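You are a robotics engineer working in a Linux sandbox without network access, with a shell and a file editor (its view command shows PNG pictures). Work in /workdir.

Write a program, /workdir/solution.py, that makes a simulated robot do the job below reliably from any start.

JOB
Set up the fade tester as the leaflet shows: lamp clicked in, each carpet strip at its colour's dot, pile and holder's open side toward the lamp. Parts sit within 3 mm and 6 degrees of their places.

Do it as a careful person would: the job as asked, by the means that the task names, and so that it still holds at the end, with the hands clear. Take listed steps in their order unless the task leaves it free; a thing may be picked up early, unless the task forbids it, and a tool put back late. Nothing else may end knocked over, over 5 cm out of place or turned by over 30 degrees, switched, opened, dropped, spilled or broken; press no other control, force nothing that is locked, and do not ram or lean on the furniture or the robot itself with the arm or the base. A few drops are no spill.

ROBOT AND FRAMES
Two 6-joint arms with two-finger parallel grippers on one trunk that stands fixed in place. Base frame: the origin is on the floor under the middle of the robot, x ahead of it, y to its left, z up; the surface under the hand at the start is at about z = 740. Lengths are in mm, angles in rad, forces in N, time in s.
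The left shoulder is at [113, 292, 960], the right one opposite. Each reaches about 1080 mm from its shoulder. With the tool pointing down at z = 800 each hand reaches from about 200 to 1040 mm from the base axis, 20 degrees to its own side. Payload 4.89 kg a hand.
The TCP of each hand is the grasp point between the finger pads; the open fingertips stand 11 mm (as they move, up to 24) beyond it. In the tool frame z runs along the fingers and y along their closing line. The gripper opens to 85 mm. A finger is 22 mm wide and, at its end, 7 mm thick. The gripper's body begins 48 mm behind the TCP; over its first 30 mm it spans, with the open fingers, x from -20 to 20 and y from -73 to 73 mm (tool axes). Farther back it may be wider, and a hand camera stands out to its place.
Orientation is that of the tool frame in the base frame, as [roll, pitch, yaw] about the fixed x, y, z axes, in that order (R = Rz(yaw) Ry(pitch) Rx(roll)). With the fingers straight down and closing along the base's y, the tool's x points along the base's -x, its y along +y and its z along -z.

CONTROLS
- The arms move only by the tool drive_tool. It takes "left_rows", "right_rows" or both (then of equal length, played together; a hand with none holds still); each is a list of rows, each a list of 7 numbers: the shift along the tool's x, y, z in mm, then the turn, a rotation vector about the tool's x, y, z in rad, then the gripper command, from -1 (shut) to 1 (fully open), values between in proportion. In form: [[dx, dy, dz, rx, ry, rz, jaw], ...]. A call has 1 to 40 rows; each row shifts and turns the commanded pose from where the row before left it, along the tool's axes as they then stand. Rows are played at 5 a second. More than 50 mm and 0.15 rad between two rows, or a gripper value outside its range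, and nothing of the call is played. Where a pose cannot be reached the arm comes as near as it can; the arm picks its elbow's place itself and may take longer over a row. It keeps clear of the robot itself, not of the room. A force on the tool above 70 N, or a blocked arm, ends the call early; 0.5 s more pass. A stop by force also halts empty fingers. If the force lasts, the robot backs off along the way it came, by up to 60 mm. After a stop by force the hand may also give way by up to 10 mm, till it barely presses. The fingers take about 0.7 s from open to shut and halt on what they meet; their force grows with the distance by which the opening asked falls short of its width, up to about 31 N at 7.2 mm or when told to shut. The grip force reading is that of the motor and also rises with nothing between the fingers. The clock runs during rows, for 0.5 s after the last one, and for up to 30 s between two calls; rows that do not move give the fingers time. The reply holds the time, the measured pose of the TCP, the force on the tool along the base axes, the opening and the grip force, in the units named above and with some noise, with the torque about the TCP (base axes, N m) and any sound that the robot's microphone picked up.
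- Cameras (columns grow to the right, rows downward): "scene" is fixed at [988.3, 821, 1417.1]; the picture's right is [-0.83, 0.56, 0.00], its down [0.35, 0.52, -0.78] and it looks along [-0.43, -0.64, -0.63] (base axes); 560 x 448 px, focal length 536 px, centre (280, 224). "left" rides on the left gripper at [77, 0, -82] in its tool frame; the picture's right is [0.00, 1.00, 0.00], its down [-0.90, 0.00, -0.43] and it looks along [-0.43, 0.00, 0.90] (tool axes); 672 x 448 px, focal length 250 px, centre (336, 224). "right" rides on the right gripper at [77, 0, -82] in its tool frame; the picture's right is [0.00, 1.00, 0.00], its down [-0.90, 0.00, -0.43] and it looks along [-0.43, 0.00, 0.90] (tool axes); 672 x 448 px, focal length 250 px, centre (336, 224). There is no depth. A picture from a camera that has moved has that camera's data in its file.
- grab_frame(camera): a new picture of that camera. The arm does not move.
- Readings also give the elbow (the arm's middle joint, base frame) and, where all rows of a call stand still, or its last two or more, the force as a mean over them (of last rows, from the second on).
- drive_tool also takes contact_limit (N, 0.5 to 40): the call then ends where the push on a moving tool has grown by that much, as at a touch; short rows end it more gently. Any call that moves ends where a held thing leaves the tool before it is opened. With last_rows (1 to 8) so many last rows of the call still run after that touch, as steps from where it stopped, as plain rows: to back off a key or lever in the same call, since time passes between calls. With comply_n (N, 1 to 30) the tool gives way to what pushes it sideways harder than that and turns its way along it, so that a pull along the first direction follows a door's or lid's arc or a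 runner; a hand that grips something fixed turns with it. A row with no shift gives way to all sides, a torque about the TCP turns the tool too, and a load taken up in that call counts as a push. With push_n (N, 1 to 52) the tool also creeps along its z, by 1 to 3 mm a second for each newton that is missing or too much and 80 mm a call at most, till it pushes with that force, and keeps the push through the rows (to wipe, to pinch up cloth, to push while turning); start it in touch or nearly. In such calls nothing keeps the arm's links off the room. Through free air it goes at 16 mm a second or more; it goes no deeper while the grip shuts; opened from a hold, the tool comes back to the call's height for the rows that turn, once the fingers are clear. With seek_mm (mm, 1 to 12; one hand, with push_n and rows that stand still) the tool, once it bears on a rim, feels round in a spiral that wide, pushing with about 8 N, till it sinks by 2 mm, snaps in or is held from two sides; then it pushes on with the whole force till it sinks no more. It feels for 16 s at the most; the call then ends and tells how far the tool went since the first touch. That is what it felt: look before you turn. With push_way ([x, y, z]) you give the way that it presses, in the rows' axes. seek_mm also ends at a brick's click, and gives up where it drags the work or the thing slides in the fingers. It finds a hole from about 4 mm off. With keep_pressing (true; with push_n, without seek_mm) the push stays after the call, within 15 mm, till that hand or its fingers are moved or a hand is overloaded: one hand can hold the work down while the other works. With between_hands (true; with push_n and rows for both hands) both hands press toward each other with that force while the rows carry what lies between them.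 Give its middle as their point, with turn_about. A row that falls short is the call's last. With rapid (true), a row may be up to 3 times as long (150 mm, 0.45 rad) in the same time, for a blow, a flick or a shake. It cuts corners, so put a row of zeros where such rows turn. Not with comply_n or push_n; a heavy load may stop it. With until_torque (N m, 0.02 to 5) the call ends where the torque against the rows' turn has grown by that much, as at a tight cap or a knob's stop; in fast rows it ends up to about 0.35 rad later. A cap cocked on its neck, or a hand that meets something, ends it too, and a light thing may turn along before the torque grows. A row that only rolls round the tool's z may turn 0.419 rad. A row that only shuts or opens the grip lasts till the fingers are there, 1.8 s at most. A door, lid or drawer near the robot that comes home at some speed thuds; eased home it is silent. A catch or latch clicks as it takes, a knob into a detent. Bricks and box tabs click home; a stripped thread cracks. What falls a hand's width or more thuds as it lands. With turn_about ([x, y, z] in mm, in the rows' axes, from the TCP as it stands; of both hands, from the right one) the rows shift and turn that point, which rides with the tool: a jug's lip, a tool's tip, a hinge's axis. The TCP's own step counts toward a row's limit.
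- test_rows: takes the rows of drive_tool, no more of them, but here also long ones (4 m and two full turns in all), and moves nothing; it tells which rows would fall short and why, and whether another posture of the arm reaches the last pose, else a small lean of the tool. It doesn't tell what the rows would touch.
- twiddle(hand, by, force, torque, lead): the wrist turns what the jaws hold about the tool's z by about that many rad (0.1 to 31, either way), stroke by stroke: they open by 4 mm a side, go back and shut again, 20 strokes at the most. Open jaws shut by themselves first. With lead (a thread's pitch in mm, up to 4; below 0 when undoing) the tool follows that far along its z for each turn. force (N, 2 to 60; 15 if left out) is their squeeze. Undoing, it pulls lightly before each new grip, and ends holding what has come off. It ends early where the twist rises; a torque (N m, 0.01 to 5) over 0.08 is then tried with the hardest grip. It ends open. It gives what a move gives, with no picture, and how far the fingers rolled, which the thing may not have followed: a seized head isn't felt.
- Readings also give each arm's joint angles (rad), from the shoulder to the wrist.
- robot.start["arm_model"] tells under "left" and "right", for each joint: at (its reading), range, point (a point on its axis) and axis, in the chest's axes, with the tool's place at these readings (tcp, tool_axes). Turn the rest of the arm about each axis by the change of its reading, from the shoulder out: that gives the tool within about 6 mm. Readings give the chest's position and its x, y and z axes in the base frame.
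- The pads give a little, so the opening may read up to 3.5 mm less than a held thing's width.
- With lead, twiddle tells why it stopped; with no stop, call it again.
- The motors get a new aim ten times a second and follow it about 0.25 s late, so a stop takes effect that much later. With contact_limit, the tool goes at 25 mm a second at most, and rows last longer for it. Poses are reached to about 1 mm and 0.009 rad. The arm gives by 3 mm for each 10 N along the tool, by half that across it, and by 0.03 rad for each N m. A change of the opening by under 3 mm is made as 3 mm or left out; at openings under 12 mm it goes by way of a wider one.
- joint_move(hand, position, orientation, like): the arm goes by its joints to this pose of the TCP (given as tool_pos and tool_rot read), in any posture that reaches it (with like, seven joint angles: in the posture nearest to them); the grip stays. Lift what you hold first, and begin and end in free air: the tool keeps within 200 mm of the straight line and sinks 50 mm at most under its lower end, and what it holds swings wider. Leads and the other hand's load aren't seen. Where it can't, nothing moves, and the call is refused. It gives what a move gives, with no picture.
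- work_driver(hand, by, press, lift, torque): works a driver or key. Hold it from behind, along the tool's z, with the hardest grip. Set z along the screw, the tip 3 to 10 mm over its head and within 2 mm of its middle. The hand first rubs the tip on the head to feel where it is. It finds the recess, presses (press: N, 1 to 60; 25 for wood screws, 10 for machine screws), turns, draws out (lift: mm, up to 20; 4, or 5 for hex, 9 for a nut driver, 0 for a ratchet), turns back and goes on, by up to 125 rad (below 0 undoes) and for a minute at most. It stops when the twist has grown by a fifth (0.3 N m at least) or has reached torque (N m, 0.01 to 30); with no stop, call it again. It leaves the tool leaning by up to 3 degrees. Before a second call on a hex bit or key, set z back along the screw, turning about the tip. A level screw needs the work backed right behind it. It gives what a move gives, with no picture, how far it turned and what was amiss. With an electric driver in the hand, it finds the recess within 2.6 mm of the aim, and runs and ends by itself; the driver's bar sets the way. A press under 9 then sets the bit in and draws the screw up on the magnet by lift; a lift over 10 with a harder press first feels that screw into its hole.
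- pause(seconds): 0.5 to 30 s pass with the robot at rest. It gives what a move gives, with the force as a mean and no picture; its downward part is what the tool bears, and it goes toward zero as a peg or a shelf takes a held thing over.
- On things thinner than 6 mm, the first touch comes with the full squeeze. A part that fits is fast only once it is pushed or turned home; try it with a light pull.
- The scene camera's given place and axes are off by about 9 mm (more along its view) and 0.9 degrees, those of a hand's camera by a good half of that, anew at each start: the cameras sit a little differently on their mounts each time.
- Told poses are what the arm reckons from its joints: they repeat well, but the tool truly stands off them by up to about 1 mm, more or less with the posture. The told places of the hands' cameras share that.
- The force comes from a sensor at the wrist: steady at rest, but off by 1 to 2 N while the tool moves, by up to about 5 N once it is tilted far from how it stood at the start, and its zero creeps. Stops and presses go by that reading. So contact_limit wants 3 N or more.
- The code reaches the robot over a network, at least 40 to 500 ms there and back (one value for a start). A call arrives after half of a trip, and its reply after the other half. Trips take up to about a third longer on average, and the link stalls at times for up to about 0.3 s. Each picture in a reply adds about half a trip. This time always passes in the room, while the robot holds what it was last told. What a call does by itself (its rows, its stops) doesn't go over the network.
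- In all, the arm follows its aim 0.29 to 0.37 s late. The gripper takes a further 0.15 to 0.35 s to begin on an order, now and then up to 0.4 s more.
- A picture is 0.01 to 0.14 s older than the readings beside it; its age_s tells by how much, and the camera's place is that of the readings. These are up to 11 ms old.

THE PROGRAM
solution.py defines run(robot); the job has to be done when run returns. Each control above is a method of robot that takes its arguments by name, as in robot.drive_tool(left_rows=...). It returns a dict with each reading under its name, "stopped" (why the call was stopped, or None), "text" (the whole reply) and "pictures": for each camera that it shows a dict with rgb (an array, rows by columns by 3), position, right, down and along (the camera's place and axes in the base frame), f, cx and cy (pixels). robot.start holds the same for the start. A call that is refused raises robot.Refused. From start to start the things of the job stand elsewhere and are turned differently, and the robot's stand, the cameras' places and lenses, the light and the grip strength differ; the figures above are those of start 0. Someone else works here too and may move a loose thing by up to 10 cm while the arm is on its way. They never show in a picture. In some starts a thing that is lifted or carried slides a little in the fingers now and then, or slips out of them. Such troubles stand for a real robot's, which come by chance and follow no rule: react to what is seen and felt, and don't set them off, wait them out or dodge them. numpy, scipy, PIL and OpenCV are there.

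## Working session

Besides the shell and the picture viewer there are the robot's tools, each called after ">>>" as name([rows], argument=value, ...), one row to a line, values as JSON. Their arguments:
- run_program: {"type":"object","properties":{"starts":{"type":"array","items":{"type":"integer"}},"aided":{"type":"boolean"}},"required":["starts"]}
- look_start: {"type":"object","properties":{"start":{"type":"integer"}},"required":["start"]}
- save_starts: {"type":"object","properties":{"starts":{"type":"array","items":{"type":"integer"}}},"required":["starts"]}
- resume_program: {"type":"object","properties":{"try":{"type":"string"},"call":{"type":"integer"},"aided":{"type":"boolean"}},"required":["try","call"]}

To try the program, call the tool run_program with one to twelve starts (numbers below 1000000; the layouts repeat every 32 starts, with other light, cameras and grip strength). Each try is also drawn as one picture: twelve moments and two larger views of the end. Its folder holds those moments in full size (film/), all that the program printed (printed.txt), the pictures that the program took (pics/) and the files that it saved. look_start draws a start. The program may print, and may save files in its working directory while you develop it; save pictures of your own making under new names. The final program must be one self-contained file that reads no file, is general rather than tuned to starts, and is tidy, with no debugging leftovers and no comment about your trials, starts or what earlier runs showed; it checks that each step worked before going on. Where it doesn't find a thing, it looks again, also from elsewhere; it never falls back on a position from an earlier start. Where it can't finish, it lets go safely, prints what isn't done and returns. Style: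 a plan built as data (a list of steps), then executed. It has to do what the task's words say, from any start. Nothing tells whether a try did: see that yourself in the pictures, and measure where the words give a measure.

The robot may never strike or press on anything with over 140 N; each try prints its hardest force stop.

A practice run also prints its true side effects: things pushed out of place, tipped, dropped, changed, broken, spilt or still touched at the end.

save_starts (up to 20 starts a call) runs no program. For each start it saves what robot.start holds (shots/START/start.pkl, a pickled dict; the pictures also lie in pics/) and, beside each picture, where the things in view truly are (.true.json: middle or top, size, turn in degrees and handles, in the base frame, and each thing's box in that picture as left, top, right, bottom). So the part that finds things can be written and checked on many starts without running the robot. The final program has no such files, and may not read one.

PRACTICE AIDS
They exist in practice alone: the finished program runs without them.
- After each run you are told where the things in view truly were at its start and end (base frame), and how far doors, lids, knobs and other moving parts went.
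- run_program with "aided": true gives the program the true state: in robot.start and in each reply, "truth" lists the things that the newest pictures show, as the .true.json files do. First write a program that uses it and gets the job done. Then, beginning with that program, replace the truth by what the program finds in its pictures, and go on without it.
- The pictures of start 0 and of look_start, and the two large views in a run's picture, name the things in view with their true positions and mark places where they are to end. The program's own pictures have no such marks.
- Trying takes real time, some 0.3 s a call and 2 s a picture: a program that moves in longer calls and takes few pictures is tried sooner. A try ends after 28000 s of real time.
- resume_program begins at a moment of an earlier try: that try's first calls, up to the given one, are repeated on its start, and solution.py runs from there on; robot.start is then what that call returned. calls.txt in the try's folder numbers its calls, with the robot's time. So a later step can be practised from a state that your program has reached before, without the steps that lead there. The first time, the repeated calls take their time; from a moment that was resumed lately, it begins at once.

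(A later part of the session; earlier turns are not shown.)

```bash
cd /workdir; ls; wc -l src/*.py; cat build.sh
```

```text
__pycache__
build.sh
dev.py
devhooks.py
e1.py
e2.py
e3.py
ed.py
ex1.py
ex2.py
ex3.py
fake.py
good_012.py
layouts.pkl
leaf.pkl
lib0.py
mc1.txt
mc2.txt
mc_1.pkl
mc_2.pkl
mont.py
old_h_job.txt
ov.py
ovz.py
p_c.pkl
p_t.pkl
pics
rl.py
runs
shots
solution.py
src
start0
t1.py
t10.py
t11.py
t12.py
t13.py
t14.py
t15.py
t16.py
t17.py
t18.py
t19.py
t2.py
t20.py
t21.py
t22.py
t23.py
t24.py
t25.py
t26.py
t3.py
t4.py
t5.py
t6.py
t7.py
t8.py
t9.py
tab.py
view
x_drop.py
x_retry.py
x_survey.py
x_tr.py
  196 src/a_geom.py
  217 src/b_parts.py
  175 src/c_vision.py
  238 src/d_search.py
  219 src/e_arm.py
  184 src/f_room.py
  254 src/g_scene.py
  445 src/h_job.py
 1928 total
#!/bin/bash
cd /workdir
cat src/[a-z]_*.py > solution.py
if [ "$1" != final ]; then cat devhooks.py >> solution.py; for f in "$@"; do cat $f >> solution.py; done; fi
python3 -m py_compile solution.py
```

```bash
cd /workdir; cat src/a_geom.py src/b_parts.py
```

```text
import contextlib
import functools
import itertools
import math
from collections import Counter, namedtuple

import cv2
import numpy as np
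from scipy.optimize import linear_sum_assignment
from scipy.spatial import Delaunay
from scipy.spatial.transform import Rotation

# ---------------------------------------------------------------- frames

TABLE = 740.0
UP = np.array([0.0, 0.0, 1.0])
HANDS = ("left", "right")


def frame(pos=(0, 0, 0), rot=None):
    """A 4 x 4 pose."""
    pose = np.eye(4)
    pose[:3, 3] = pos
    if rot is not None:
        pose[:3, :3] = rot
    return pose


def spin(vector):
    return cv2.Rodrigues(np.asarray(vector, float))[0]


def spin_of(rot):
    return Rotation.from_matrix(rot).as_rotvec()


def nudge(six):
    """The pose made of a shift and a rotation vector."""
    return frame(six[:3], spin(six[3:]))


def standing(x, y, yaw=0.0, z=TABLE):
    return frame((x, y, z), spin((0, 0, yaw)))


def turned(x=0.0, y=0.0, z=0.0):
    return frame(rot=spin((x, y, z)))


def inverse(pose):
    return np.linalg.inv(pose)


def carry(pose, points):
    return np.asarray(points, float) @ pose[:3, :3].T + pose[:3, 3]


def shifted(pose, by):
    return frame(pose[:3, 3] + by, pose[:3, :3])


def yaw_of(pose):
    return math.atan2(pose[1, 0], pose[0, 0])


def wrap(angle):
    return (angle + math.pi) % (2 * math.pi) - math.pi


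def unit(vector):
    return vector / np.maximum(np.linalg.norm(vector, axis=-1, keepdims=True), 1e-9)


def cross(a, b):
    return np.array([a[1] * b[2] - a[2] * b[1], a[2] * b[0] - a[0] * b[2], a[0] * b[1] - a[1] * b[0]])


def heading(angle):
    return np.array([math.cos(angle), math.sin(angle), 0.0])


def apart(a, b):
    """Level distance between two poses."""
    return float(np.linalg.norm(a[:2, 3] - b[:2, 3]))


# ---------------------------------------------------------------- shapes

class Shape:
    """Solids and the edges that a camera can see on them, in the thing's own frame."""

    def __init__(self, step=2.5, sheer=False):
        self.step, self.sheer = step, sheer
        self.points = np.zeros((0, 3))
        self.tangents = np.zeros((0, 3))
        self.flanks, self.boxes, self.drums = [], [], []

    def add(self, points, tangents):
        self.points = np.vstack([self.points, points])
        self.tangents = np.vstack([self.tangents, np.broadcast_to(tangents, points.shape)])
        return self

    def _shares(self, length):
        count = max(2, int(length / self.step + 0.37))
        return ((np.arange(count) + 0.7) / (count + 0.4))[:, None]

    def line(self, a, b):
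        a, b = np.array(a, float), np.array(b, float)
        return self.add(a + self._shares(np.linalg.norm(b - a)) * (b - a), unit(b - a))

    def loop(self, corners, z):
        for a, b in zip(corners, [*corners[1:], corners[0]]):
            self.line((*a, z), (*b, z))
        return self

    def posts(self, corners, z0, z1):
        for corner in corners:
            self.line((*corner, z0), (*corner, z1))
        return self

    def circle(self, radius, z, centre=(0, 0)):
        count = max(12, int(2 * math.pi * radius / self.step + 0.37))
        angle = np.arange(count) * 2 * math.pi / count
        out = np.column_stack([np.cos(angle), np.sin(angle), 0 * angle])
        return self.add(radius * out + (*centre, z), np.cross(UP, out))

    def flank(self, radius, z0, z1):
        """The two outlines of a cylinder, which depend on where it is seen from."""
        self.flanks.append((radius, z0 + self._shares(z1 - z0) * (z1 - z0)))
        return self

    def box(self, low, high):
        self.boxes.append((np.minimum(low, high).astype(float), np.maximum(low, high).astype(float)))
        return self

    def drum(self, radius, z0, z1):
        self.drums.append((radius, z0, z1))
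        return self

    def edges(self, eye):
        """The points and tangents of the edges that the shape itself does not hide from an eye."""
        points, tangents = [self.points], [self.tangents]
        towards, far = math.atan2(eye[1], eye[0]), math.hypot(eye[0], eye[1])
        for radius, heights in self.flanks:
            half = math.acos(min(1.0, radius / max(far, 1e-6)))
            for side in (-half, half):
                points.append(radius * heading(towards + side) + heights * UP)
                tangents.append(np.tile(UP, (len(heights), 1)))
        points, tangents = np.vstack(points), np.vstack(tangents)
        keep = self.sheer | ~self.hides(eye, points, -0.15)
        return points[keep], tangents[keep]

    def hides(self, eye, points, grow):
        """Which of the points lie behind one of the solids."""
        ray = points - eye
        ray = np.where(np.abs(ray) < 1e-9, 1e-9, ray)
        hidden = np.zeros(len(points), bool)
        for low, high in self.boxes:
            a, b = (low - grow - eye) / ray, (high + grow - eye) / ray
            enter, leave = np.minimum(a, b).max(1), np.maximum(a, b).min(1)
            hidden |= (enter < leave) & (enter < 1) & (leave > 0)
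        for radius, z0, z1 in self.drums:
            square = (ray[:, :2] ** 2).sum(1)
            middle = -(ray[:, :2] @ eye[:2]) / square
            spread = middle ** 2 - (eye[:2] @ eye[:2] - (radius + grow) ** 2) / square
            half = np.sqrt(np.maximum(spread, 0))
            a, b = (z0 - grow - eye[2]) / ray[:, 2], (z1 + grow - eye[2]) / ray[:, 2]
            enter = np.maximum(middle - half, np.minimum(a, b))
            leave = np.minimum(middle + half, np.maximum(a, b))
            hidden |= (enter < leave) & (enter < 1) & (leave > 0)
        return hidden


def rectangle(half_x, half_y, x=0.0, y=0.0):
    return [(x - half_x, y - half_y), (x + half_x, y - half_y),
            (x + half_x, y + half_y), (x - half_x, y + half_y)]


def fingertip(gap):
    """How far the fingertips stand beyond the TCP at an opening."""
    return math.sqrt(57.5 ** 2 - (gap / 2 - 5.7) ** 2) - 33.0


def gripper_shape(gap):
    """The gripper in the tool frame, as it blocks the view."""
    shape, tip, half = Shape(), fingertip(gap), gap / 2
    shape.box((-21, -40, -140), (21, 40, -46)).box((-33, -33, -140), (33, 33, -66))
    for side in (-1, 1):
        shape.box((-11, side * half, tip - 38), (11, side * (half + 8), tip))
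        shape.box((-14, side * half, tip - 60), (14, side * (half + 18), tip - 28))
        shape.box((-20, side * (half / 2 - 4), -80), (20, side * (half + 12), -42))
        shape.box((-20, side * (0.8 * half + 5), -42), (20, side * (half + 12), tip - 40))
        shape.box((-14, side * half, -80), (14, side * (half + 34), tip - 44))
    return shape


# ---------------------------------------------------------------- the tester and its parts
# A part's frame has its origin in the middle of its foot and z up. On the tester its x points
# away from the lamp, so a holder's open side and a strip's pile face along -x.

DECK = TABLE + 43.7
SLOT_RADIUS, DOT_RADIUS = 64.05, 88.45
HUES = {"red": 3.0, "blue": 230.0, "green": 100.0, "yellow": 42.0}
RACK_PLACES = (-87, -29, 29, 87)
LEAFLET_SLOPE = math.radians(60.2)


def tester_shape():
    shape = Shape(3.1).circle(99.6, 0)
    for quarter in range(4):
        out = heading(quarter * math.pi / 2)
        middle, across = SLOT_RADIUS * out, np.cross(UP, out)
        shape.circle(9.5, 0.2, DOT_RADIUS * out[:2])
        for half_x, half_y in ((12.6, 26.6), (9.8, 23.85)):
            corners = [(middle + x * out + y * across)[:2] for x, y in rectangle(half_x, half_y)]
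            shape.loop(corners, 12).loop(corners, 0)
        for side in (-1, 1):
            far = middle + side * (12.6 * out + 26.6 * across) + 12 * UP
            shape.box(middle + side * (9.8 * out - 26.6 * across), far)
            shape.box(middle + side * (23.85 * across - 12.6 * out), far)
    shape.circle(9.7, 22.3).circle(5.2, 22.3).circle(9.7, 9).flank(9.7, 9, 21).drum(9.7, 0, 22.3)
    shape.circle(18.45, 0).flank(18.45, 0, 6).drum(18.45, 0, 6).drum(15.5, 0, 9)
    return shape.drum(103, TABLE - DECK, -2)


def leaflet_shape():
    """The card in its own plane: x along its foot, y up its slope."""
    shape = Shape(12).loop(rectangle(209.5, 153, y=153), 0).line((0, 5, 0), (0, 276, 0))
    for y in (5, 99, 187, 276):
        shape.line((-201, y, 0), (201, y, 0))
    for x, start in ((-201, 5), (201, 5), (-100.5, 99), (100.5, 99)):
        shape.line((x, start, 0), (x, 276, 0))
    return shape.box((-209.5, 0, -3), (209.5, 306, 0))


def lamp_shape():
    shape = Shape(1.6).circle(6.3, 103).circle(7.5, 88).flank(7.5, 88, 102).flank(6.5, 27, 88)
    shape.circle(7.5, 27).flank(7.5, 13, 27).circle(7.5, 12).flank(4.5, 0, 12).circle(4.5, 0)
    return shape.drum(7.5, 88, 102).drum(6.3, 12, 103).drum(7.5, 12, 27).drum(4.5, 0, 12)


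def rack_shape():
    shape = Shape(3).loop(rectangle(110, 37), 8).loop(rectangle(110, 37), 0).box((-110, -37, 0), (110, 37, 8))
    for x in RACK_PLACES:
        shape.loop(rectangle(9.45, 23.45, x), 29.2).box((x - 9.45, -23.45, 0), (x + 9.45, 23.45, 29.2))
    return shape


def sleeve_shape(outer, inner, height):
    shape = Shape(2.2, sheer=True).circle(outer, height).circle(inner, height).circle(outer, 0)
    return shape.flank(outer, 0, height).drum(outer, 0, height)


def lid_shape():
    shape = Shape(2.0).circle(8.8, 31.7).flank(9.85, 18.7, 30.7).circle(9.85, 18.7)
    shape.circle(23.9, 18.7).circle(26.1, 16.6).circle(25.9, 0).flank(26, 0, 16)
    return shape.drum(9.85, 0, 30.7).drum(25.9, 0, 16.6)


def holder_shape():
    half = [(9, 23), (-9, 23), (-9, 15.5), (-6.55, 15.5), (-6.55, 20.55), (6.55, 20.55)]
    shape = Shape(2.0).loop(half + [(x, -y) for x, y in half[::-1]], 66)
    shape.loop(rectangle(9, 23), 0).posts(rectangle(9, 23), 0, 66)
    shape.posts([(-9, 15.5), (-9, -15.5)], 14, 66).line((-9, -15.5, 14), (-9, 15.5, 14))
    shape.box((-9, -23, 0), (9, 23, 14)).box((6.55, -23, 0), (9, 23, 66))
    for side in (-1, 1):
        shape.box((-9, side * 23, 0), (9, side * 20.55, 66))
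        shape.box((-9, side * 23, 0), (-6.55, side * 15.5, 66))
    return shape


def strip_shape():
    backing, pile = rectangle(1.45, 19.45, 4.05), [(2.6, -18.3), (-4.45, -18.3), (-4.45, 18.3), (2.6, 18.3)]
    shape = Shape(2.0).loop(backing, 95).loop(backing, 0).posts(backing, 0, 95).posts(pile[1:3], 0.8, 94.2)
    for a, b in zip(pile, pile[1:]):
        shape.line((*a, 94.2), (*b, 94.2)).line((*a, 0.8), (*b, 0.8))
    return shape.box((2.6, -19.45, 0), (5.5, 19.45, 95)).box((-4.45, -18.3, 0.8), (2.6, 18.3, 94.2))


def hood_shape():
    corners = rectangle(8.95, 22.95)
    shape = Shape(2.0).loop(corners, 28.8).loop(corners, 25.6).loop(corners, 0).posts(corners, 0, 28.8)
    return shape.loop(rectangle(6.5, 20.5), 0).box((-8.95, -22.95, 0), (8.95, 22.95, 28.8))


# Solids are upright prisms with rounded corners: (half x, half y, rounding, bottom, top).

def tester_solids(pose):
    slots = [(pose @ turned(z=k * math.pi / 2) @ frame((SLOT_RADIUS, 0, 0)), 12.6, 26.6, 0, 0, 12) for k in range(4)]
    return [(pose, 0, 0, 104, -60, 0), (pose, 0, 0, 18.5, 0, 9), (pose, 0, 0, 9.7, 0, 22.3), *slots]


def rack_solids(pose):
    return [(pose, 110, 37, 0, 0, 8)] + [(pose @ frame((x, 0, 0)), 9.5, 23.5, 0, 0, 29) for x in RACK_PLACES]


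def stand_solids(pose):
    return [(pose, 0, 0, 40, 0, 8), (pose, 0, 0, 10, 0, 20)]


def leaflet_solids(pose):
    """The card, and the wall that it stands before."""
    wall = standing(pose[0, 3], pose[1, 3], yaw_of(pose)) @ frame((0, 330, 0))
    return [(pose @ frame((0, 153, 0)), 212, 156, 0, -25, 2), (wall, 2000, 100, 0, -100, 2000)]


TRUNK = [(frame(), 170, 540, 0, 0, 800), (frame(), 0, 0, 25, 0, 1700)]


class Kind:
    """What is known of a sort of part.

    hold: how far below its top the fingers pinch it; gates: heights over the deck at which its
    foot has to enter something; seat: where its foot ends; turns: in how many turns about its z it
    is alike (0 if round); sure: the evidence that it takes to believe in it; foot: its height over
    the table where it is kept; reversible: whether it is alike at both ends.
    """

    def __init__(self, name, shape, solids, hold, gates, seat, turns, sure, foot=0.0, reversible=False):
        self.name, self.shape, self.solids = name, shape, solids
        self.hold, self.gates, self.seat, self.turns = hold, gates, seat, turns
        self.sure, self.foot, self.reversible, self.round = sure, foot, reversible, turns == 0
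        self.height = max(solid[4] for solid in solids)
        self.centre = self.height / 2 * UP
        hull = Shape(12)
        for half_x, half_y, radius, bottom, top in solids:
            for z in np.linspace(bottom, top, 2 + int((top - bottom) // 30)):
                if radius:
                    hull.circle(radius, z)
                else:
                    corners = rectangle(half_x, half_y)
                    hull.loop(corners, z).add(np.array([(*corner, z) for corner in corners]), UP)
        self.hull = hull.points

    def flip(self, x=0, y=0, z=0):
        """Half turns about the part's middle."""
        return frame(self.centre) @ turned(*(math.pi * np.array([x, y, z]))) @ frame(-self.centre)

    def mistakes(self, upright):
        """The flips that leave the outline much as it is, yet matter."""
        flips = [self.flip(z=1)] * (self.turns == 1)
        if not (self.reversible or upright):
            flips += [self.flip(y=1)] + [self.flip(x=1)] * (self.turns == 1)
        return flips

    def alike(self, pose):
        """The poses in which a part stands just as it does in pose."""
        if self.round and abs(pose[2, 2]) < 0.97:
            pose = pose @ turned(z=math.atan2(pose[2, 1], pose[2, 0]))
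        count = self.turns or 16
        ends = [pose] + [pose @ self.flip(x=1)] * self.reversible
        return [end @ turned(z=2 * math.pi * k / count) for end in ends for k in range(count) if end[2, 2] > -0.9
                or not self.reversible]

    def resting(self, up, yaw, floor=TABLE):
        """The pose over the origin in which the part's direction up points up."""
        axis = cross(up, UP)
        axis = unit(axis) if np.linalg.norm(axis) > 1e-6 else np.array([1.0, 0.0, 0.0])
        pose = turned(z=yaw) @ turned(*(axis * math.acos(np.clip(up[2], -1, 1)))) @ frame(-self.centre)
        return shifted(pose, (floor - self.lowest(pose)) * UP)

    def sides(self):
        """The directions that point up when the part lies on a side."""
        return [heading(k * math.pi / 2) for k in {0: (0,), 1: (0, 2, 1, 3), 2: (0, 1)}[self.turns]]

    def lowest(self, pose):
        return float(carry(pose, self.hull)[:, 2].min())


LAMP = Kind("lamp tube", lamp_shape(), [(0, 0, 4.5, 0, 12), (0, 0, 7.5, 12, 103)],
            hold=10, gates=(22.3,), seat=10.8, turns=0, sure=0.22, foot=8)
AMBER = Kind("amber sleeve", sleeve_shape(13.4, 10.5, 110), [(0, 0, 13.5, 0, 110)],
             hold=16, gates=(114, 22.3), seat=9.3, turns=0, sure=0.24, reversible=True)
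CLEAR = Kind("clear sleeve", sleeve_shape(22, 19.2, 125), [(0, 0, 22, 0, 125)],
             hold=16, gates=(119.3, 9), seat=0.0, turns=0, sure=0.19, reversible=True)
LID = Kind("lamp lid", lid_shape(), [(0, 0, 26, 0, 18.7), (0, 0, 9.85, 18.7, 32)],
           hold=1.5, gates=(125,), seat=115.0, turns=0, sure=0.3)
HOLDER = Kind("holder", holder_shape(), [(9, 23, 0, 0, 66)],
              hold=9, gates=(12,), seat=-0.7, turns=1, sure=0.2)
STRIP = Kind("strip", strip_shape(), [(5.5, 19.5, 0, 0, 95)],
             hold=12, gates=(65.3,), seat=14.5, turns=1, sure=0.22, foot=8, reversible=True)
HOOD = Kind("hood", hood_shape(), [(9, 23, 0, 0, 28.8)],
            hold=10, gates=(109.5,), seat=84.2, turns=2, sure=0.34)
TESTER, LEAFLET, RACK = tester_shape(), leaflet_shape(), rack_shape()


class Part:
    """One of the things to be fitted.

    While it is lost, pose tells where it was last. strayed: it has been lost at some time;
    confirmed: it was taken for lost, but found just where it had been.
    """

    def __init__(self, kind, pose, colour=None, lost=False):
        self.kind, self.pose, self.colour, self.lost = kind, pose, colour, lost
        self.seated, self.slot = False, None
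        self.strayed = self.confirmed = False

    @property
    def name(self):
        return f"{self.colour} {self.kind.name}" if self.colour else self.kind.name

    @property
    def middle(self):
        return carry(self.pose, self.kind.centre)

    @property
    def solids(self):
        return [(self.pose, *solid) for solid in self.kind.solids]

    def lose(self):
        self.lost, self.strayed, self.seated, self.slot = True, True, False, None
```

```bash
cd /workdir; cat src/c_vision.py src/d_search.py
```

```text
# ---------------------------------------------------------------- fitting shapes to pictures

def edge_field(image, floor):
    """Per pixel, the doubled direction of the edge there, near 1 in size on a clear edge."""
    gx, gy = (cv2.Sobel(image, cv2.CV_32F, *order, scale=0.125) for order in ((1, 0), (0, 1)))
    mean = np.full((1, 3), 1 / 3, np.float32)
    xx, yy, xy = (cv2.transform(product, mean) for product in (gx * gx, gy * gy, gx * gy))
    scale = cv2.dilate(xx + yy, np.ones((3, 3), np.uint8)) + floor ** 2
    return np.dstack([(xx - yy) / scale, 2 * xy / scale])


def sample(image, pixels, how=cv2.INTER_LINEAR):
    """The image at a two-dimensional array of pixel places."""
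    return cv2.remap(image, pixels.astype(np.float32), None, how, borderMode=cv2.BORDER_REPLICATE)


class View:
    """One picture. mounts holds, for each camera, how it truly sits against what is told."""

    def __init__(self, name, picture, mounts, tool=None, gap=None):
        self.name, self.mounts = name, mounts
        axes = np.column_stack([picture["right"], picture["down"], picture["along"]])
        self.told = frame(picture["position"], Rotation.from_matrix(axes).as_matrix())
        self.focal = picture["f"]
        self.centre = np.array([picture["cx"], picture["cy"]]) - 0.5
        self.image = cv2.GaussianBlur(np.asarray(picture["rgb"], np.float32), (0, 0), 0.65)
        self.size = np.array(self.image.shape[1::-1])
        grain = np.median(np.linalg.norm(np.diff(self.image, axis=1), axis=2)) / math.sqrt(3)
        self.floor = max(1.5, 2.5 * float(grain))
        self.field = cv2.GaussianBlur(edge_field(self.image, self.floor), (0, 0), 0.6)
        self.gripper = [] if tool is None else [(gripper_shape(gap + 3.5), tool)]

    def correct(self, shift):
        self.told = shifted(self.told, shift)

    @property
    def camera(self):
        return self.told @ self.mounts[self.name]

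    def project(self, points, pose=None, camera=None):
        """Pixels of points that are given in the frame pose."""
        to_camera = inverse(self.camera if camera is None else camera)
        seen = carry(to_camera if pose is None else to_camera @ pose, points)
        return seen[..., :2] / np.maximum(seen[..., 2:], 1.0) * self.focal + self.centre

    def shows(self, points, blockers=(), camera=None):
        """Which points are inside the picture and hidden by none of the (shape, pose) blockers."""
        camera = self.camera if camera is None else camera
        pixels = self.project(points, camera=camera)
        shown = ((pixels > 3) & (pixels < self.size - 4)).all(1)
        for shape, pose in self.gripper + list(blockers):
            if shown.any():
                back = inverse(pose)
                shown[shown] = ~shape.hides(carry(back, camera[:3, 3]), carry(back, points[shown]), 0.8)
        return shown

    def edges(self, shape, pose, blockers=(), camera=None):
        """The visible edge points of a shape: in its frame, with tangents, pixels and normals."""
        camera = self.camera if camera is None else camera
        points, tangents = shape.edges(carry(inverse(pose), camera[:3, 3]))
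        keep = self.shows(carry(pose, points), blockers, camera)
        points, tangents = points[keep], tangents[keep]
        pixels = self.project(points, pose, camera)
        run = self.project(points + tangents, pose, camera) - pixels
        keep = np.linalg.norm(run, axis=1) > 0.15
        return points[keep], tangents[keep], pixels[keep], unit(run[keep])[:, ::-1] * (1, -1)

    def support(self, pixels, normals):
        """How well edges of the picture lie under the given ones, from -1 to 1."""
        field = sample(self.field, pixels)
        x, y = normals[..., 0], normals[..., 1]
        return field[..., 0] * (x * x - y * y) + field[..., 1] * 2 * x * y

    def nearest_edges(self, pixels, normals, reach):
        """Along each normal, the way to the likeliest edge, and how far to trust it."""
        steps = np.arange(-reach - 1.5, reach + 1.51, 0.5)
        line = pixels[:, None] + steps[:, None] * normals[:, None]
        aside = (normals[:, ::-1] * (1.2, -1.2))[:, None]
        profile = sum(sample(self.image, line + k * aside, cv2.INTER_CUBIC) for k in (-1, 0, 1)) / 3
        slope = np.linalg.norm(profile[:, 2:] - profile[:, :-2], axis=2) / math.sqrt(3)
        before, here, after, steps = slope[:, :-2], slope[:, 1:-1], slope[:, 2:], steps[2:-2]
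        merit = ((here >= before) & (here > after)) * np.sqrt(here) * np.exp(-(steps / reach) ** 2)
        best = np.arange(len(pixels)), merit.argmax(1)
        bend = np.minimum(before[best] - 2 * here[best] + after[best], -1e-6)
        way = steps[best[1]] + np.clip(0.25 * (before[best] - after[best]) / bend, -0.5, 0.5)
        return way, (merit[best] > 0) * here[best] ** 2 / (here[best] ** 2 + (2 * self.floor) ** 2)

    def colours(self, points, blockers=()):
        points = points[self.shows(points, blockers)]
        return sample(self.image, self.project(points)[None])[0] if len(points) else np.zeros((0, 3))


def adjust(views, shape, place, spread, reaches, blockers=()):
    """The numbers x, about spread in size, for which a shape's edges best meet the pictures.

    place(x, view) gives the pose of the shape and that of the camera.
    """
    spread = np.asarray(spread, float)
    x = np.zeros(len(spread))
    for reach in reaches:
        slopes, misses, trusts = [], [], []
        for view in views:
            pose, camera = place(x, view)
            points, _, pixels, normals = view.edges(shape, pose, blockers, camera)
            if len(points) < 8:
                continue
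            way, trust = view.nearest_edges(pixels, normals, reach)
            moved = [view.project(points, *place(x + 1e-3 * step, view)) for step in np.diag(spread)]
            slopes.append(1e3 * ((np.array(moved) - pixels) * normals).sum(2).T)
            misses.append(way)
            trusts.append(trust)
        if not slopes:
            break
        slope, miss, trust = np.vstack(slopes), np.concatenate(misses), np.concatenate(trusts)
        step = np.zeros(len(x))
        for _ in range(5):
            weight = trust / (1 + ((miss - slope @ step) / (0.4 * reach)) ** 2) ** 2
            step = np.linalg.solve(slope.T @ (slope * weight[:, None]) + np.eye(len(x)),
                                   slope.T @ (weight * miss) - x / spread)
        x = x + step * spread
    return x


def refine(views, shape, pose, spread, blockers=(), about=None, reaches=(3, 2, 1.5, 1.5)):
    """A pose fitted to the pictures.

    spread gives the likely shifts and turns, in the frame about or else in the shape's own.
    """
    about = pose if about is None else about
    local = inverse(about) @ pose

    def place(x, view):
        return about @ nudge(x) @ local, view.camera
    return about @ nudge(adjust(views, shape, place, np.maximum(spread, 1e-4), reaches, blockers)) @ local


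def evidence(views, shape, pose, blockers=()):
    """The mean support for a shape's visible edges, and their count."""
    values = [np.zeros(0)]
    for view in views:
        _, _, pixels, normals = view.edges(shape, pose, blockers)
        if len(pixels):
            values.append(view.support(pixels[None], normals[None])[0])
    values = np.concatenate(values)
    return float(values.sum() / (len(values) + 10)), len(values)


def sweep(views, shape, pose, ranges, blockers=(), about=None, stay=0.05):
    """The best supported pose on a grid round a pose.

    ranges maps an axis (0 to 2 shifts, 3 to 5 turns) to its reach and its step; stay is the
    support that a pose at the edge of the grid must gain to win.
    """
    about = pose if about is None else about
    local = inverse(about) @ pose
    axes = [np.arange(-(reach // step), reach // step + 1) * step for reach, step in ranges.values()]
    grid = np.zeros((int(np.prod([len(axis) for axis in axes])), 6))
    grid[:, list(ranges)] = np.stack(np.meshgrid(*axes, indexing="ij"), -1).reshape(-1, len(axes))
    turns = Rotation.from_rotvec(grid[:, 3:]).as_matrix().transpose(0, 2, 1)
    total, count = np.zeros(len(grid)), 0
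    for view in views:
        points, tangents, _, _ = view.edges(shape, pose, blockers)
        skip = len(points) // 150 + 1
        points, tangents = carry(local, points[::skip]), tangents[::skip] @ local[:3, :3].T
        for start in range(0, len(grid) if len(points) else 0, 4000):
            some = slice(start, start + 4000)
            moved = points @ turns[some] + grid[some, None, :3]
            pixels = view.project(moved, about)
            run = unit(view.project(moved + tangents @ turns[some], about) - pixels)
            total[some] -= view.support(pixels, run).sum(1)
        count += len(points)
    far = np.linalg.norm(grid[:, list(ranges)] / [reach for reach, _ in ranges.values()], axis=1)
    return about @ nudge(grid[np.argmax(total / max(count, 1) - stay * far)]) @ local


# ---------------------------------------------------------------- finding things

class Plan:
    """A square map of the table, onto which pictures are laid at a chosen height."""

    def __init__(self, views, middle, reach, cell=2.0):
        self.views, self.cell = views, cell
        steps = np.arange(-reach, reach, cell)
        self.xy = np.stack(np.meshgrid(middle[0] + steps, middle[1] + steps), -1)
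        self.layers = {}

    def lay(self, view, z):
        """The picture as if all in it lay at the height z, and where that is not hidden."""
        points = np.dstack([self.xy, np.full(self.xy.shape[:2], z)])
        coarse = points[2::5, 2::5]
        shown = view.shows(coarse.reshape(-1, 3)).reshape(coarse.shape[:2]).astype(np.uint8)
        shown = cv2.resize(cv2.erode(shown, np.ones((3, 3), np.uint8)), points.shape[:2])
        return sample(view.image, view.project(points)), shown > 0

    def layer(self, level):
        """For twelve directions, how well the pictures agree on an edge at a height in cells."""
        if level not in self.layers:
            total, count = 0.0, 0.7
            for view in self.views:
                image, shown = self.lay(view, level * self.cell)
                total = total + edge_field(image, view.floor) * shown[..., None]
                count = count + shown
            field = (total / count[..., None]).astype(np.float32)
            angles = np.arange(12) * math.pi / 6
            self.layers[level] = [
                (100 * cv2.blur(cv2.dilate(-field[..., 0] * math.cos(angle) - field[..., 1] * math.sin(angle),
                                           np.ones((2, 2), np.uint8)), (2, 2), anchor=(0, 0))).astype(np.int8)
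                for angle in angles]
        return self.layers[level]

    def match(self, shape, pose, lowest=-math.inf):
        """How well the edges that show from above fit, were the pose moved to each cell.

        Only edges that run about level, and higher than lowest, take part.
        """
        points, tangents = shape.edges(carry(inverse(pose), pose[:3, 3] + 600 * UP))
        points, tangents = carry(pose, points), tangents @ pose[:3, :3].T
        keep = np.flatnonzero((np.abs(tangents[:, 2]) < 0.75) & (points[:, 2] > lowest))
        keep = keep[np.linspace(0, len(keep) - 1, min(len(keep), 70)).astype(int)]
        cells = np.rint(points[keep] / self.cell).astype(int)
        ways = np.rint(np.arctan2(tangents[keep, 1], tangents[keep, 0]) * 12 / math.pi).astype(int) % 12
        size = len(self.xy)
        total = np.zeros((size, size), np.int16)
        for (x, y, level), way in zip(cells.tolist(), ways):
            total[max(0, -y):size - max(0, y), max(0, -x):size - max(0, x)] += \
                self.layer(level)[way][max(0, y):size - max(0, -y), max(0, x):size - max(0, -x)]
        return total / np.float32(100 * (len(keep) + 8))

    def likeliest(self, shape, poses, count, spacing=14, lowest=-math.inf):
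        """The best few places for a shape in any of the poses, which lie over the origin."""
        best = np.full(self.xy.shape[:2], -1, np.float32)
        which = np.zeros(best.shape, int)
        for index, pose in enumerate(poses):
            score = self.match(shape, pose, lowest)
            which[score > best] = index
            best = np.maximum(best, score)
        found = []
        for _ in range(count):
            cell = np.unravel_index(best.argmax(), best.shape)
            found.append((float(best[cell]), shifted(poses[which[cell]], (*self.xy[cell], 0))))
            best[np.linalg.norm(self.xy - self.xy[cell], axis=2) < spacing] = -1
        return found


def chroma(colours):
    return np.ptp(colours, axis=-1) / (colours.max(-1) + 25)


def hue(colours):
    """The hue of the mean of some colours, in degrees."""
    red, green, blue = np.reshape(colours, (-1, 3)).mean(0)
    return math.degrees(math.atan2(math.sqrt(3) * (green - blue), 2 * red - green - blue))


def name_hues(hues):
    """Different colour names for up to four hues."""
    misses = [[abs(wrap(math.radians(value - known))) for known in HUES.values()] for value in hues]
    return [list(HUES)[k] for k in linear_sum_assignment(np.square(misses))[1]]


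def spot_tester(view, middle, reach):
    """The likeliest dark disc with a pale hub and four coloured dots: its score and pose."""
    plan = Plan([view], middle, reach + 120, 2.5)
    image, shown = plan.lay(view, DECK)
    light = np.where(shown, np.log(image.mean(2) + 10), 4.0).astype(np.float32)
    tint = (chroma(image) * shown).astype(np.float32)
    x, y = np.meshgrid(*[np.arange(-46, 47) * plan.cell] * 2)

    def mean(values, inner, outer, centres=((0, 0),)):
        spans = [np.hypot(x - centre[0], y - centre[1]) for centre in centres]
        mask = sum((span >= inner) & (span < outer) for span in spans)
        return cv2.filter2D(values, -1, (mask / mask.sum()).astype(np.float32))

    disc = mean(light, 0, 13) - mean(light, 30, 50) + 0.7 * (mean(light, 104, 114) - mean(light, 80, 97))
    disc = 0.3 * np.minimum(disc, 1.2) - mean(tint, 30, 97)
    disc[np.abs(plan.xy - middle[:2]).max(2) > reach] = -9
    found = []
    for yaw in np.radians(np.arange(0, 90, 5)):
        score = disc + mean(tint, 0, 8, [DOT_RADIUS * heading(yaw + k * math.pi / 2) for k in range(4)])
        found.append((float(score.max()), standing(*plan.xy.reshape(-1, 2)[score.argmax()], yaw, DECK)))
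    return max(found, key=lambda entry: entry[0])


def calibrate(views, tester, reaches):
    """Fit one camera's seat on its hand, and the tester's pose, to several pictures of it."""
    mounts, name = views[0].mounts, views[0].name
    mount = mounts[name]

    def moved(x):
        return tester @ standing(x[6], x[7], x[8], 0)

    def place(x, view):
        return moved(x), view.told @ mount @ nudge(x[:6])
    x = adjust(views, TESTER, place, (5, 5, 10, 0.01, 0.01, 0.01, 10, 10, 0.05), reaches)
    mounts[name] = mount @ nudge(x[:6])
    return moved(x)


def first_calibration(views, middle):
    """Calibrate from nothing but a rough place of the tester. Gives its pose, or None."""
    mounts, name = views[0].mounts, views[0].name
    mounts[name] = np.eye(4)
    seen = []
    for view in views:
        pose = spot_tester(view, middle, 45)[1]
        pose = sweep([view], TESTER, pose, {0: (14, 2), 1: (14, 2), 2: (21, 3), 5: (0.04, 0.04)}, stay=0)
        pose = refine([view], TESTER, pose, (5, 5, 5, 0.02, 0.02, 0.05), reaches=(5, 4, 3, 2))
        if evidence([view], TESTER, pose)[0] > 0.3:
            seen.append((view, pose))
    if len(seen) < 2:
        return None
    rows = np.vstack([np.hstack([view.told[:3, :3], -np.eye(3)[:, :2]]) for view, _ in seen])
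    wanted = np.concatenate([DECK * UP - pose[:3, 3] for _, pose in seen])
    *shift, x, y = np.linalg.lstsq(rows, wanted, rcond=None)[0]
    mounts[name] = frame(shift)
    return calibrate(views, standing(x, y, yaw_of(seen[0][1]), DECK), (5, 4, 3, 2, 1.5))


def dot_colours(views, tester):
    """The colour name of the dot at each of the four slots."""
    hues = []
    for slot in range(4):
        dot = Shape(3).circle(4, 0, (DOT_RADIUS + 3) * heading(slot * math.pi / 2)[:2]).points
        hues.append(hue(np.vstack([view.colours(carry(tester, dot), [(TESTER, tester)]) for view in views])))
    return name_hues(hues)


def find_fixture(plan, shape, poses, spread, ranges):
    """The pose of something large that stays where it is, or None."""
    fits = [refine(plan.views, shape, sweep(plan.views, shape, pose, ranges, stay=0), spread, reaches=(5, 3, 2, 1.5))
            for _, pose in plan.likeliest(shape, poses, 3, spacing=30)]
    value, pose = max(((evidence(plan.views, shape, pose)[0], pose) for pose in fits), key=lambda entry: entry[0])
    return pose if value > 0.27 else None


def find_rack(plan):
    poses = [standing(0, 0, yaw) for yaw in np.radians(np.arange(0, 180, 3))]
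    return find_fixture(plan, RACK, poses, (3, 3, 0.5, 0, 0, 0.03), {0: (60, 2)})


def strip_colours(views, pose, blockers):
    """The colours that show where a strip's pile should be, and those where its backing should be."""
    y, z = (values.ravel() for values in np.meshgrid(np.linspace(-14, 14, 6), np.linspace(8, 87, 12)))
    faces = [((-1, 0, 0), (-6, y, z)), ((0, 1, 0), (-2, 19.6, z[::6])), ((0, -1, 0), (-2, -19.6, z[::6])),
             ((0, 0, 1), (-2, y[:12], 95.5)), ((1, 0, 0), (6.5, y, z))]
    seen = []
    for normal, places in faces:
        points = carry(pose, np.column_stack(np.broadcast_arrays(*places)))
        facing = [view for view in views if unit(view.camera[:3, 3] - points.mean(0)) @ pose[:3, :3] @ normal > 0.25]
        seen.append(np.vstack([np.zeros((0, 3))] + [view.colours(points, blockers) for view in facing]))
    return np.vstack(seen[:-1]), seen[-1]


def strip_cue(views, pose, colour, blockers):
    """From -1 to 1: how well the colours suit a strip of a colour in a pose."""
    def off_backing(colours):
        tint = np.median(chroma(colours)) * heading(math.radians(hue(colours)))
        return np.clip(np.linalg.norm(tint - 0.28 * heading(math.radians(33))) / 0.12 - 1, -1, 1)

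    pile, backing = strip_colours(views, pose, blockers)
    votes = [(len(backing), -off_backing(backing))] if len(backing) else []
    if len(pile):
        votes.append((len(pile), off_backing(pile) if colour in (None, name_hues([hue(pile)])[0]) else -1))
    return sum(count * vote for count, vote in votes) / (sum(count for count, _ in votes) + 10)


def judge(views, part, pose, blockers):
    """The evidence for a part in a pose, and the count of edge points that it rests on."""
    value, count = evidence(views, part.kind.shape, pose, blockers)
    if part.kind is STRIP:
        value += 0.06 * (strip_cue(views, pose, part.colour, blockers) - 0.5)
    return value, count


def fit_part(views, kind, pose, blockers, free=False):
    """A part's pose refined: shifted and turned on what it rests on, or, if free, in every way."""
    spread = (4, 4, 4, 0.1, 0.1, 0.1) if free else (3, 3, 0.5, 0, 0, 0.1)
    reaches = (5, 3, 2, 1.5, 1.5) if free else (3, 2, 1.5, 1.5)
    return refine(views, kind.shape, pose, spread, blockers, frame(carry(pose, kind.centre)), reaches)


def fit_and_judge(views, part, pose, blockers, lead=0.0, upright=False, free=False):
    """Fit a part, also in the flips that it may be mistaken for. Gives the best evidence and its pose.

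    lead is the evidence by which a flip has to be better.
    """
    poses = [fit_part(views, part.kind, pose, blockers, free)]
    poses += [fit_part(views, part.kind, poses[0] @ flip, blockers, free) for flip in part.kind.mistakes(upright)]
    marks = [judge(views, part, each, blockers) for each in poses]
    chance = max(value for value, _ in marks) / 2
    best = np.argmax([(value - chance + lead * (index == 0)) * count for index, (value, count) in enumerate(marks)])
    return marks[best][0], poses[best]


def resting_guesses(plan, kind, ups, floors, count):
    """Where a part may lie with one of some directions up, the likeliest first."""
    found = []
    for up in ups:
        whole = 0 if kind.round and abs(up[2]) > 0.99 else 360
        poses = [kind.resting(up, yaw) for yaw in np.radians(np.arange(0, whole or 1, 10 if kind.height < 80 else 7.5))]
        found += plan.likeliest(kind.shape, [shifted(pose, floor * UP) for pose in poses for floor in floors], count)
    return [pose for _, pose in sorted(found, key=lambda entry: -entry[0])]


def slants(kind):
    """Directions spread over all the ways in which a part may lean."""
    ups = []
    for tilt in np.radians(np.arange(18, 91 if kind.reversible else 163, 18)):
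        count = 1 if kind.round else round(12 * math.sin(tilt) / kind.turns)
        ups += [math.sin(tilt) * heading(2 * math.pi * k / count / max(kind.turns, 1)) + math.cos(tilt) * UP
                for k in range(count)]
    return ups
```

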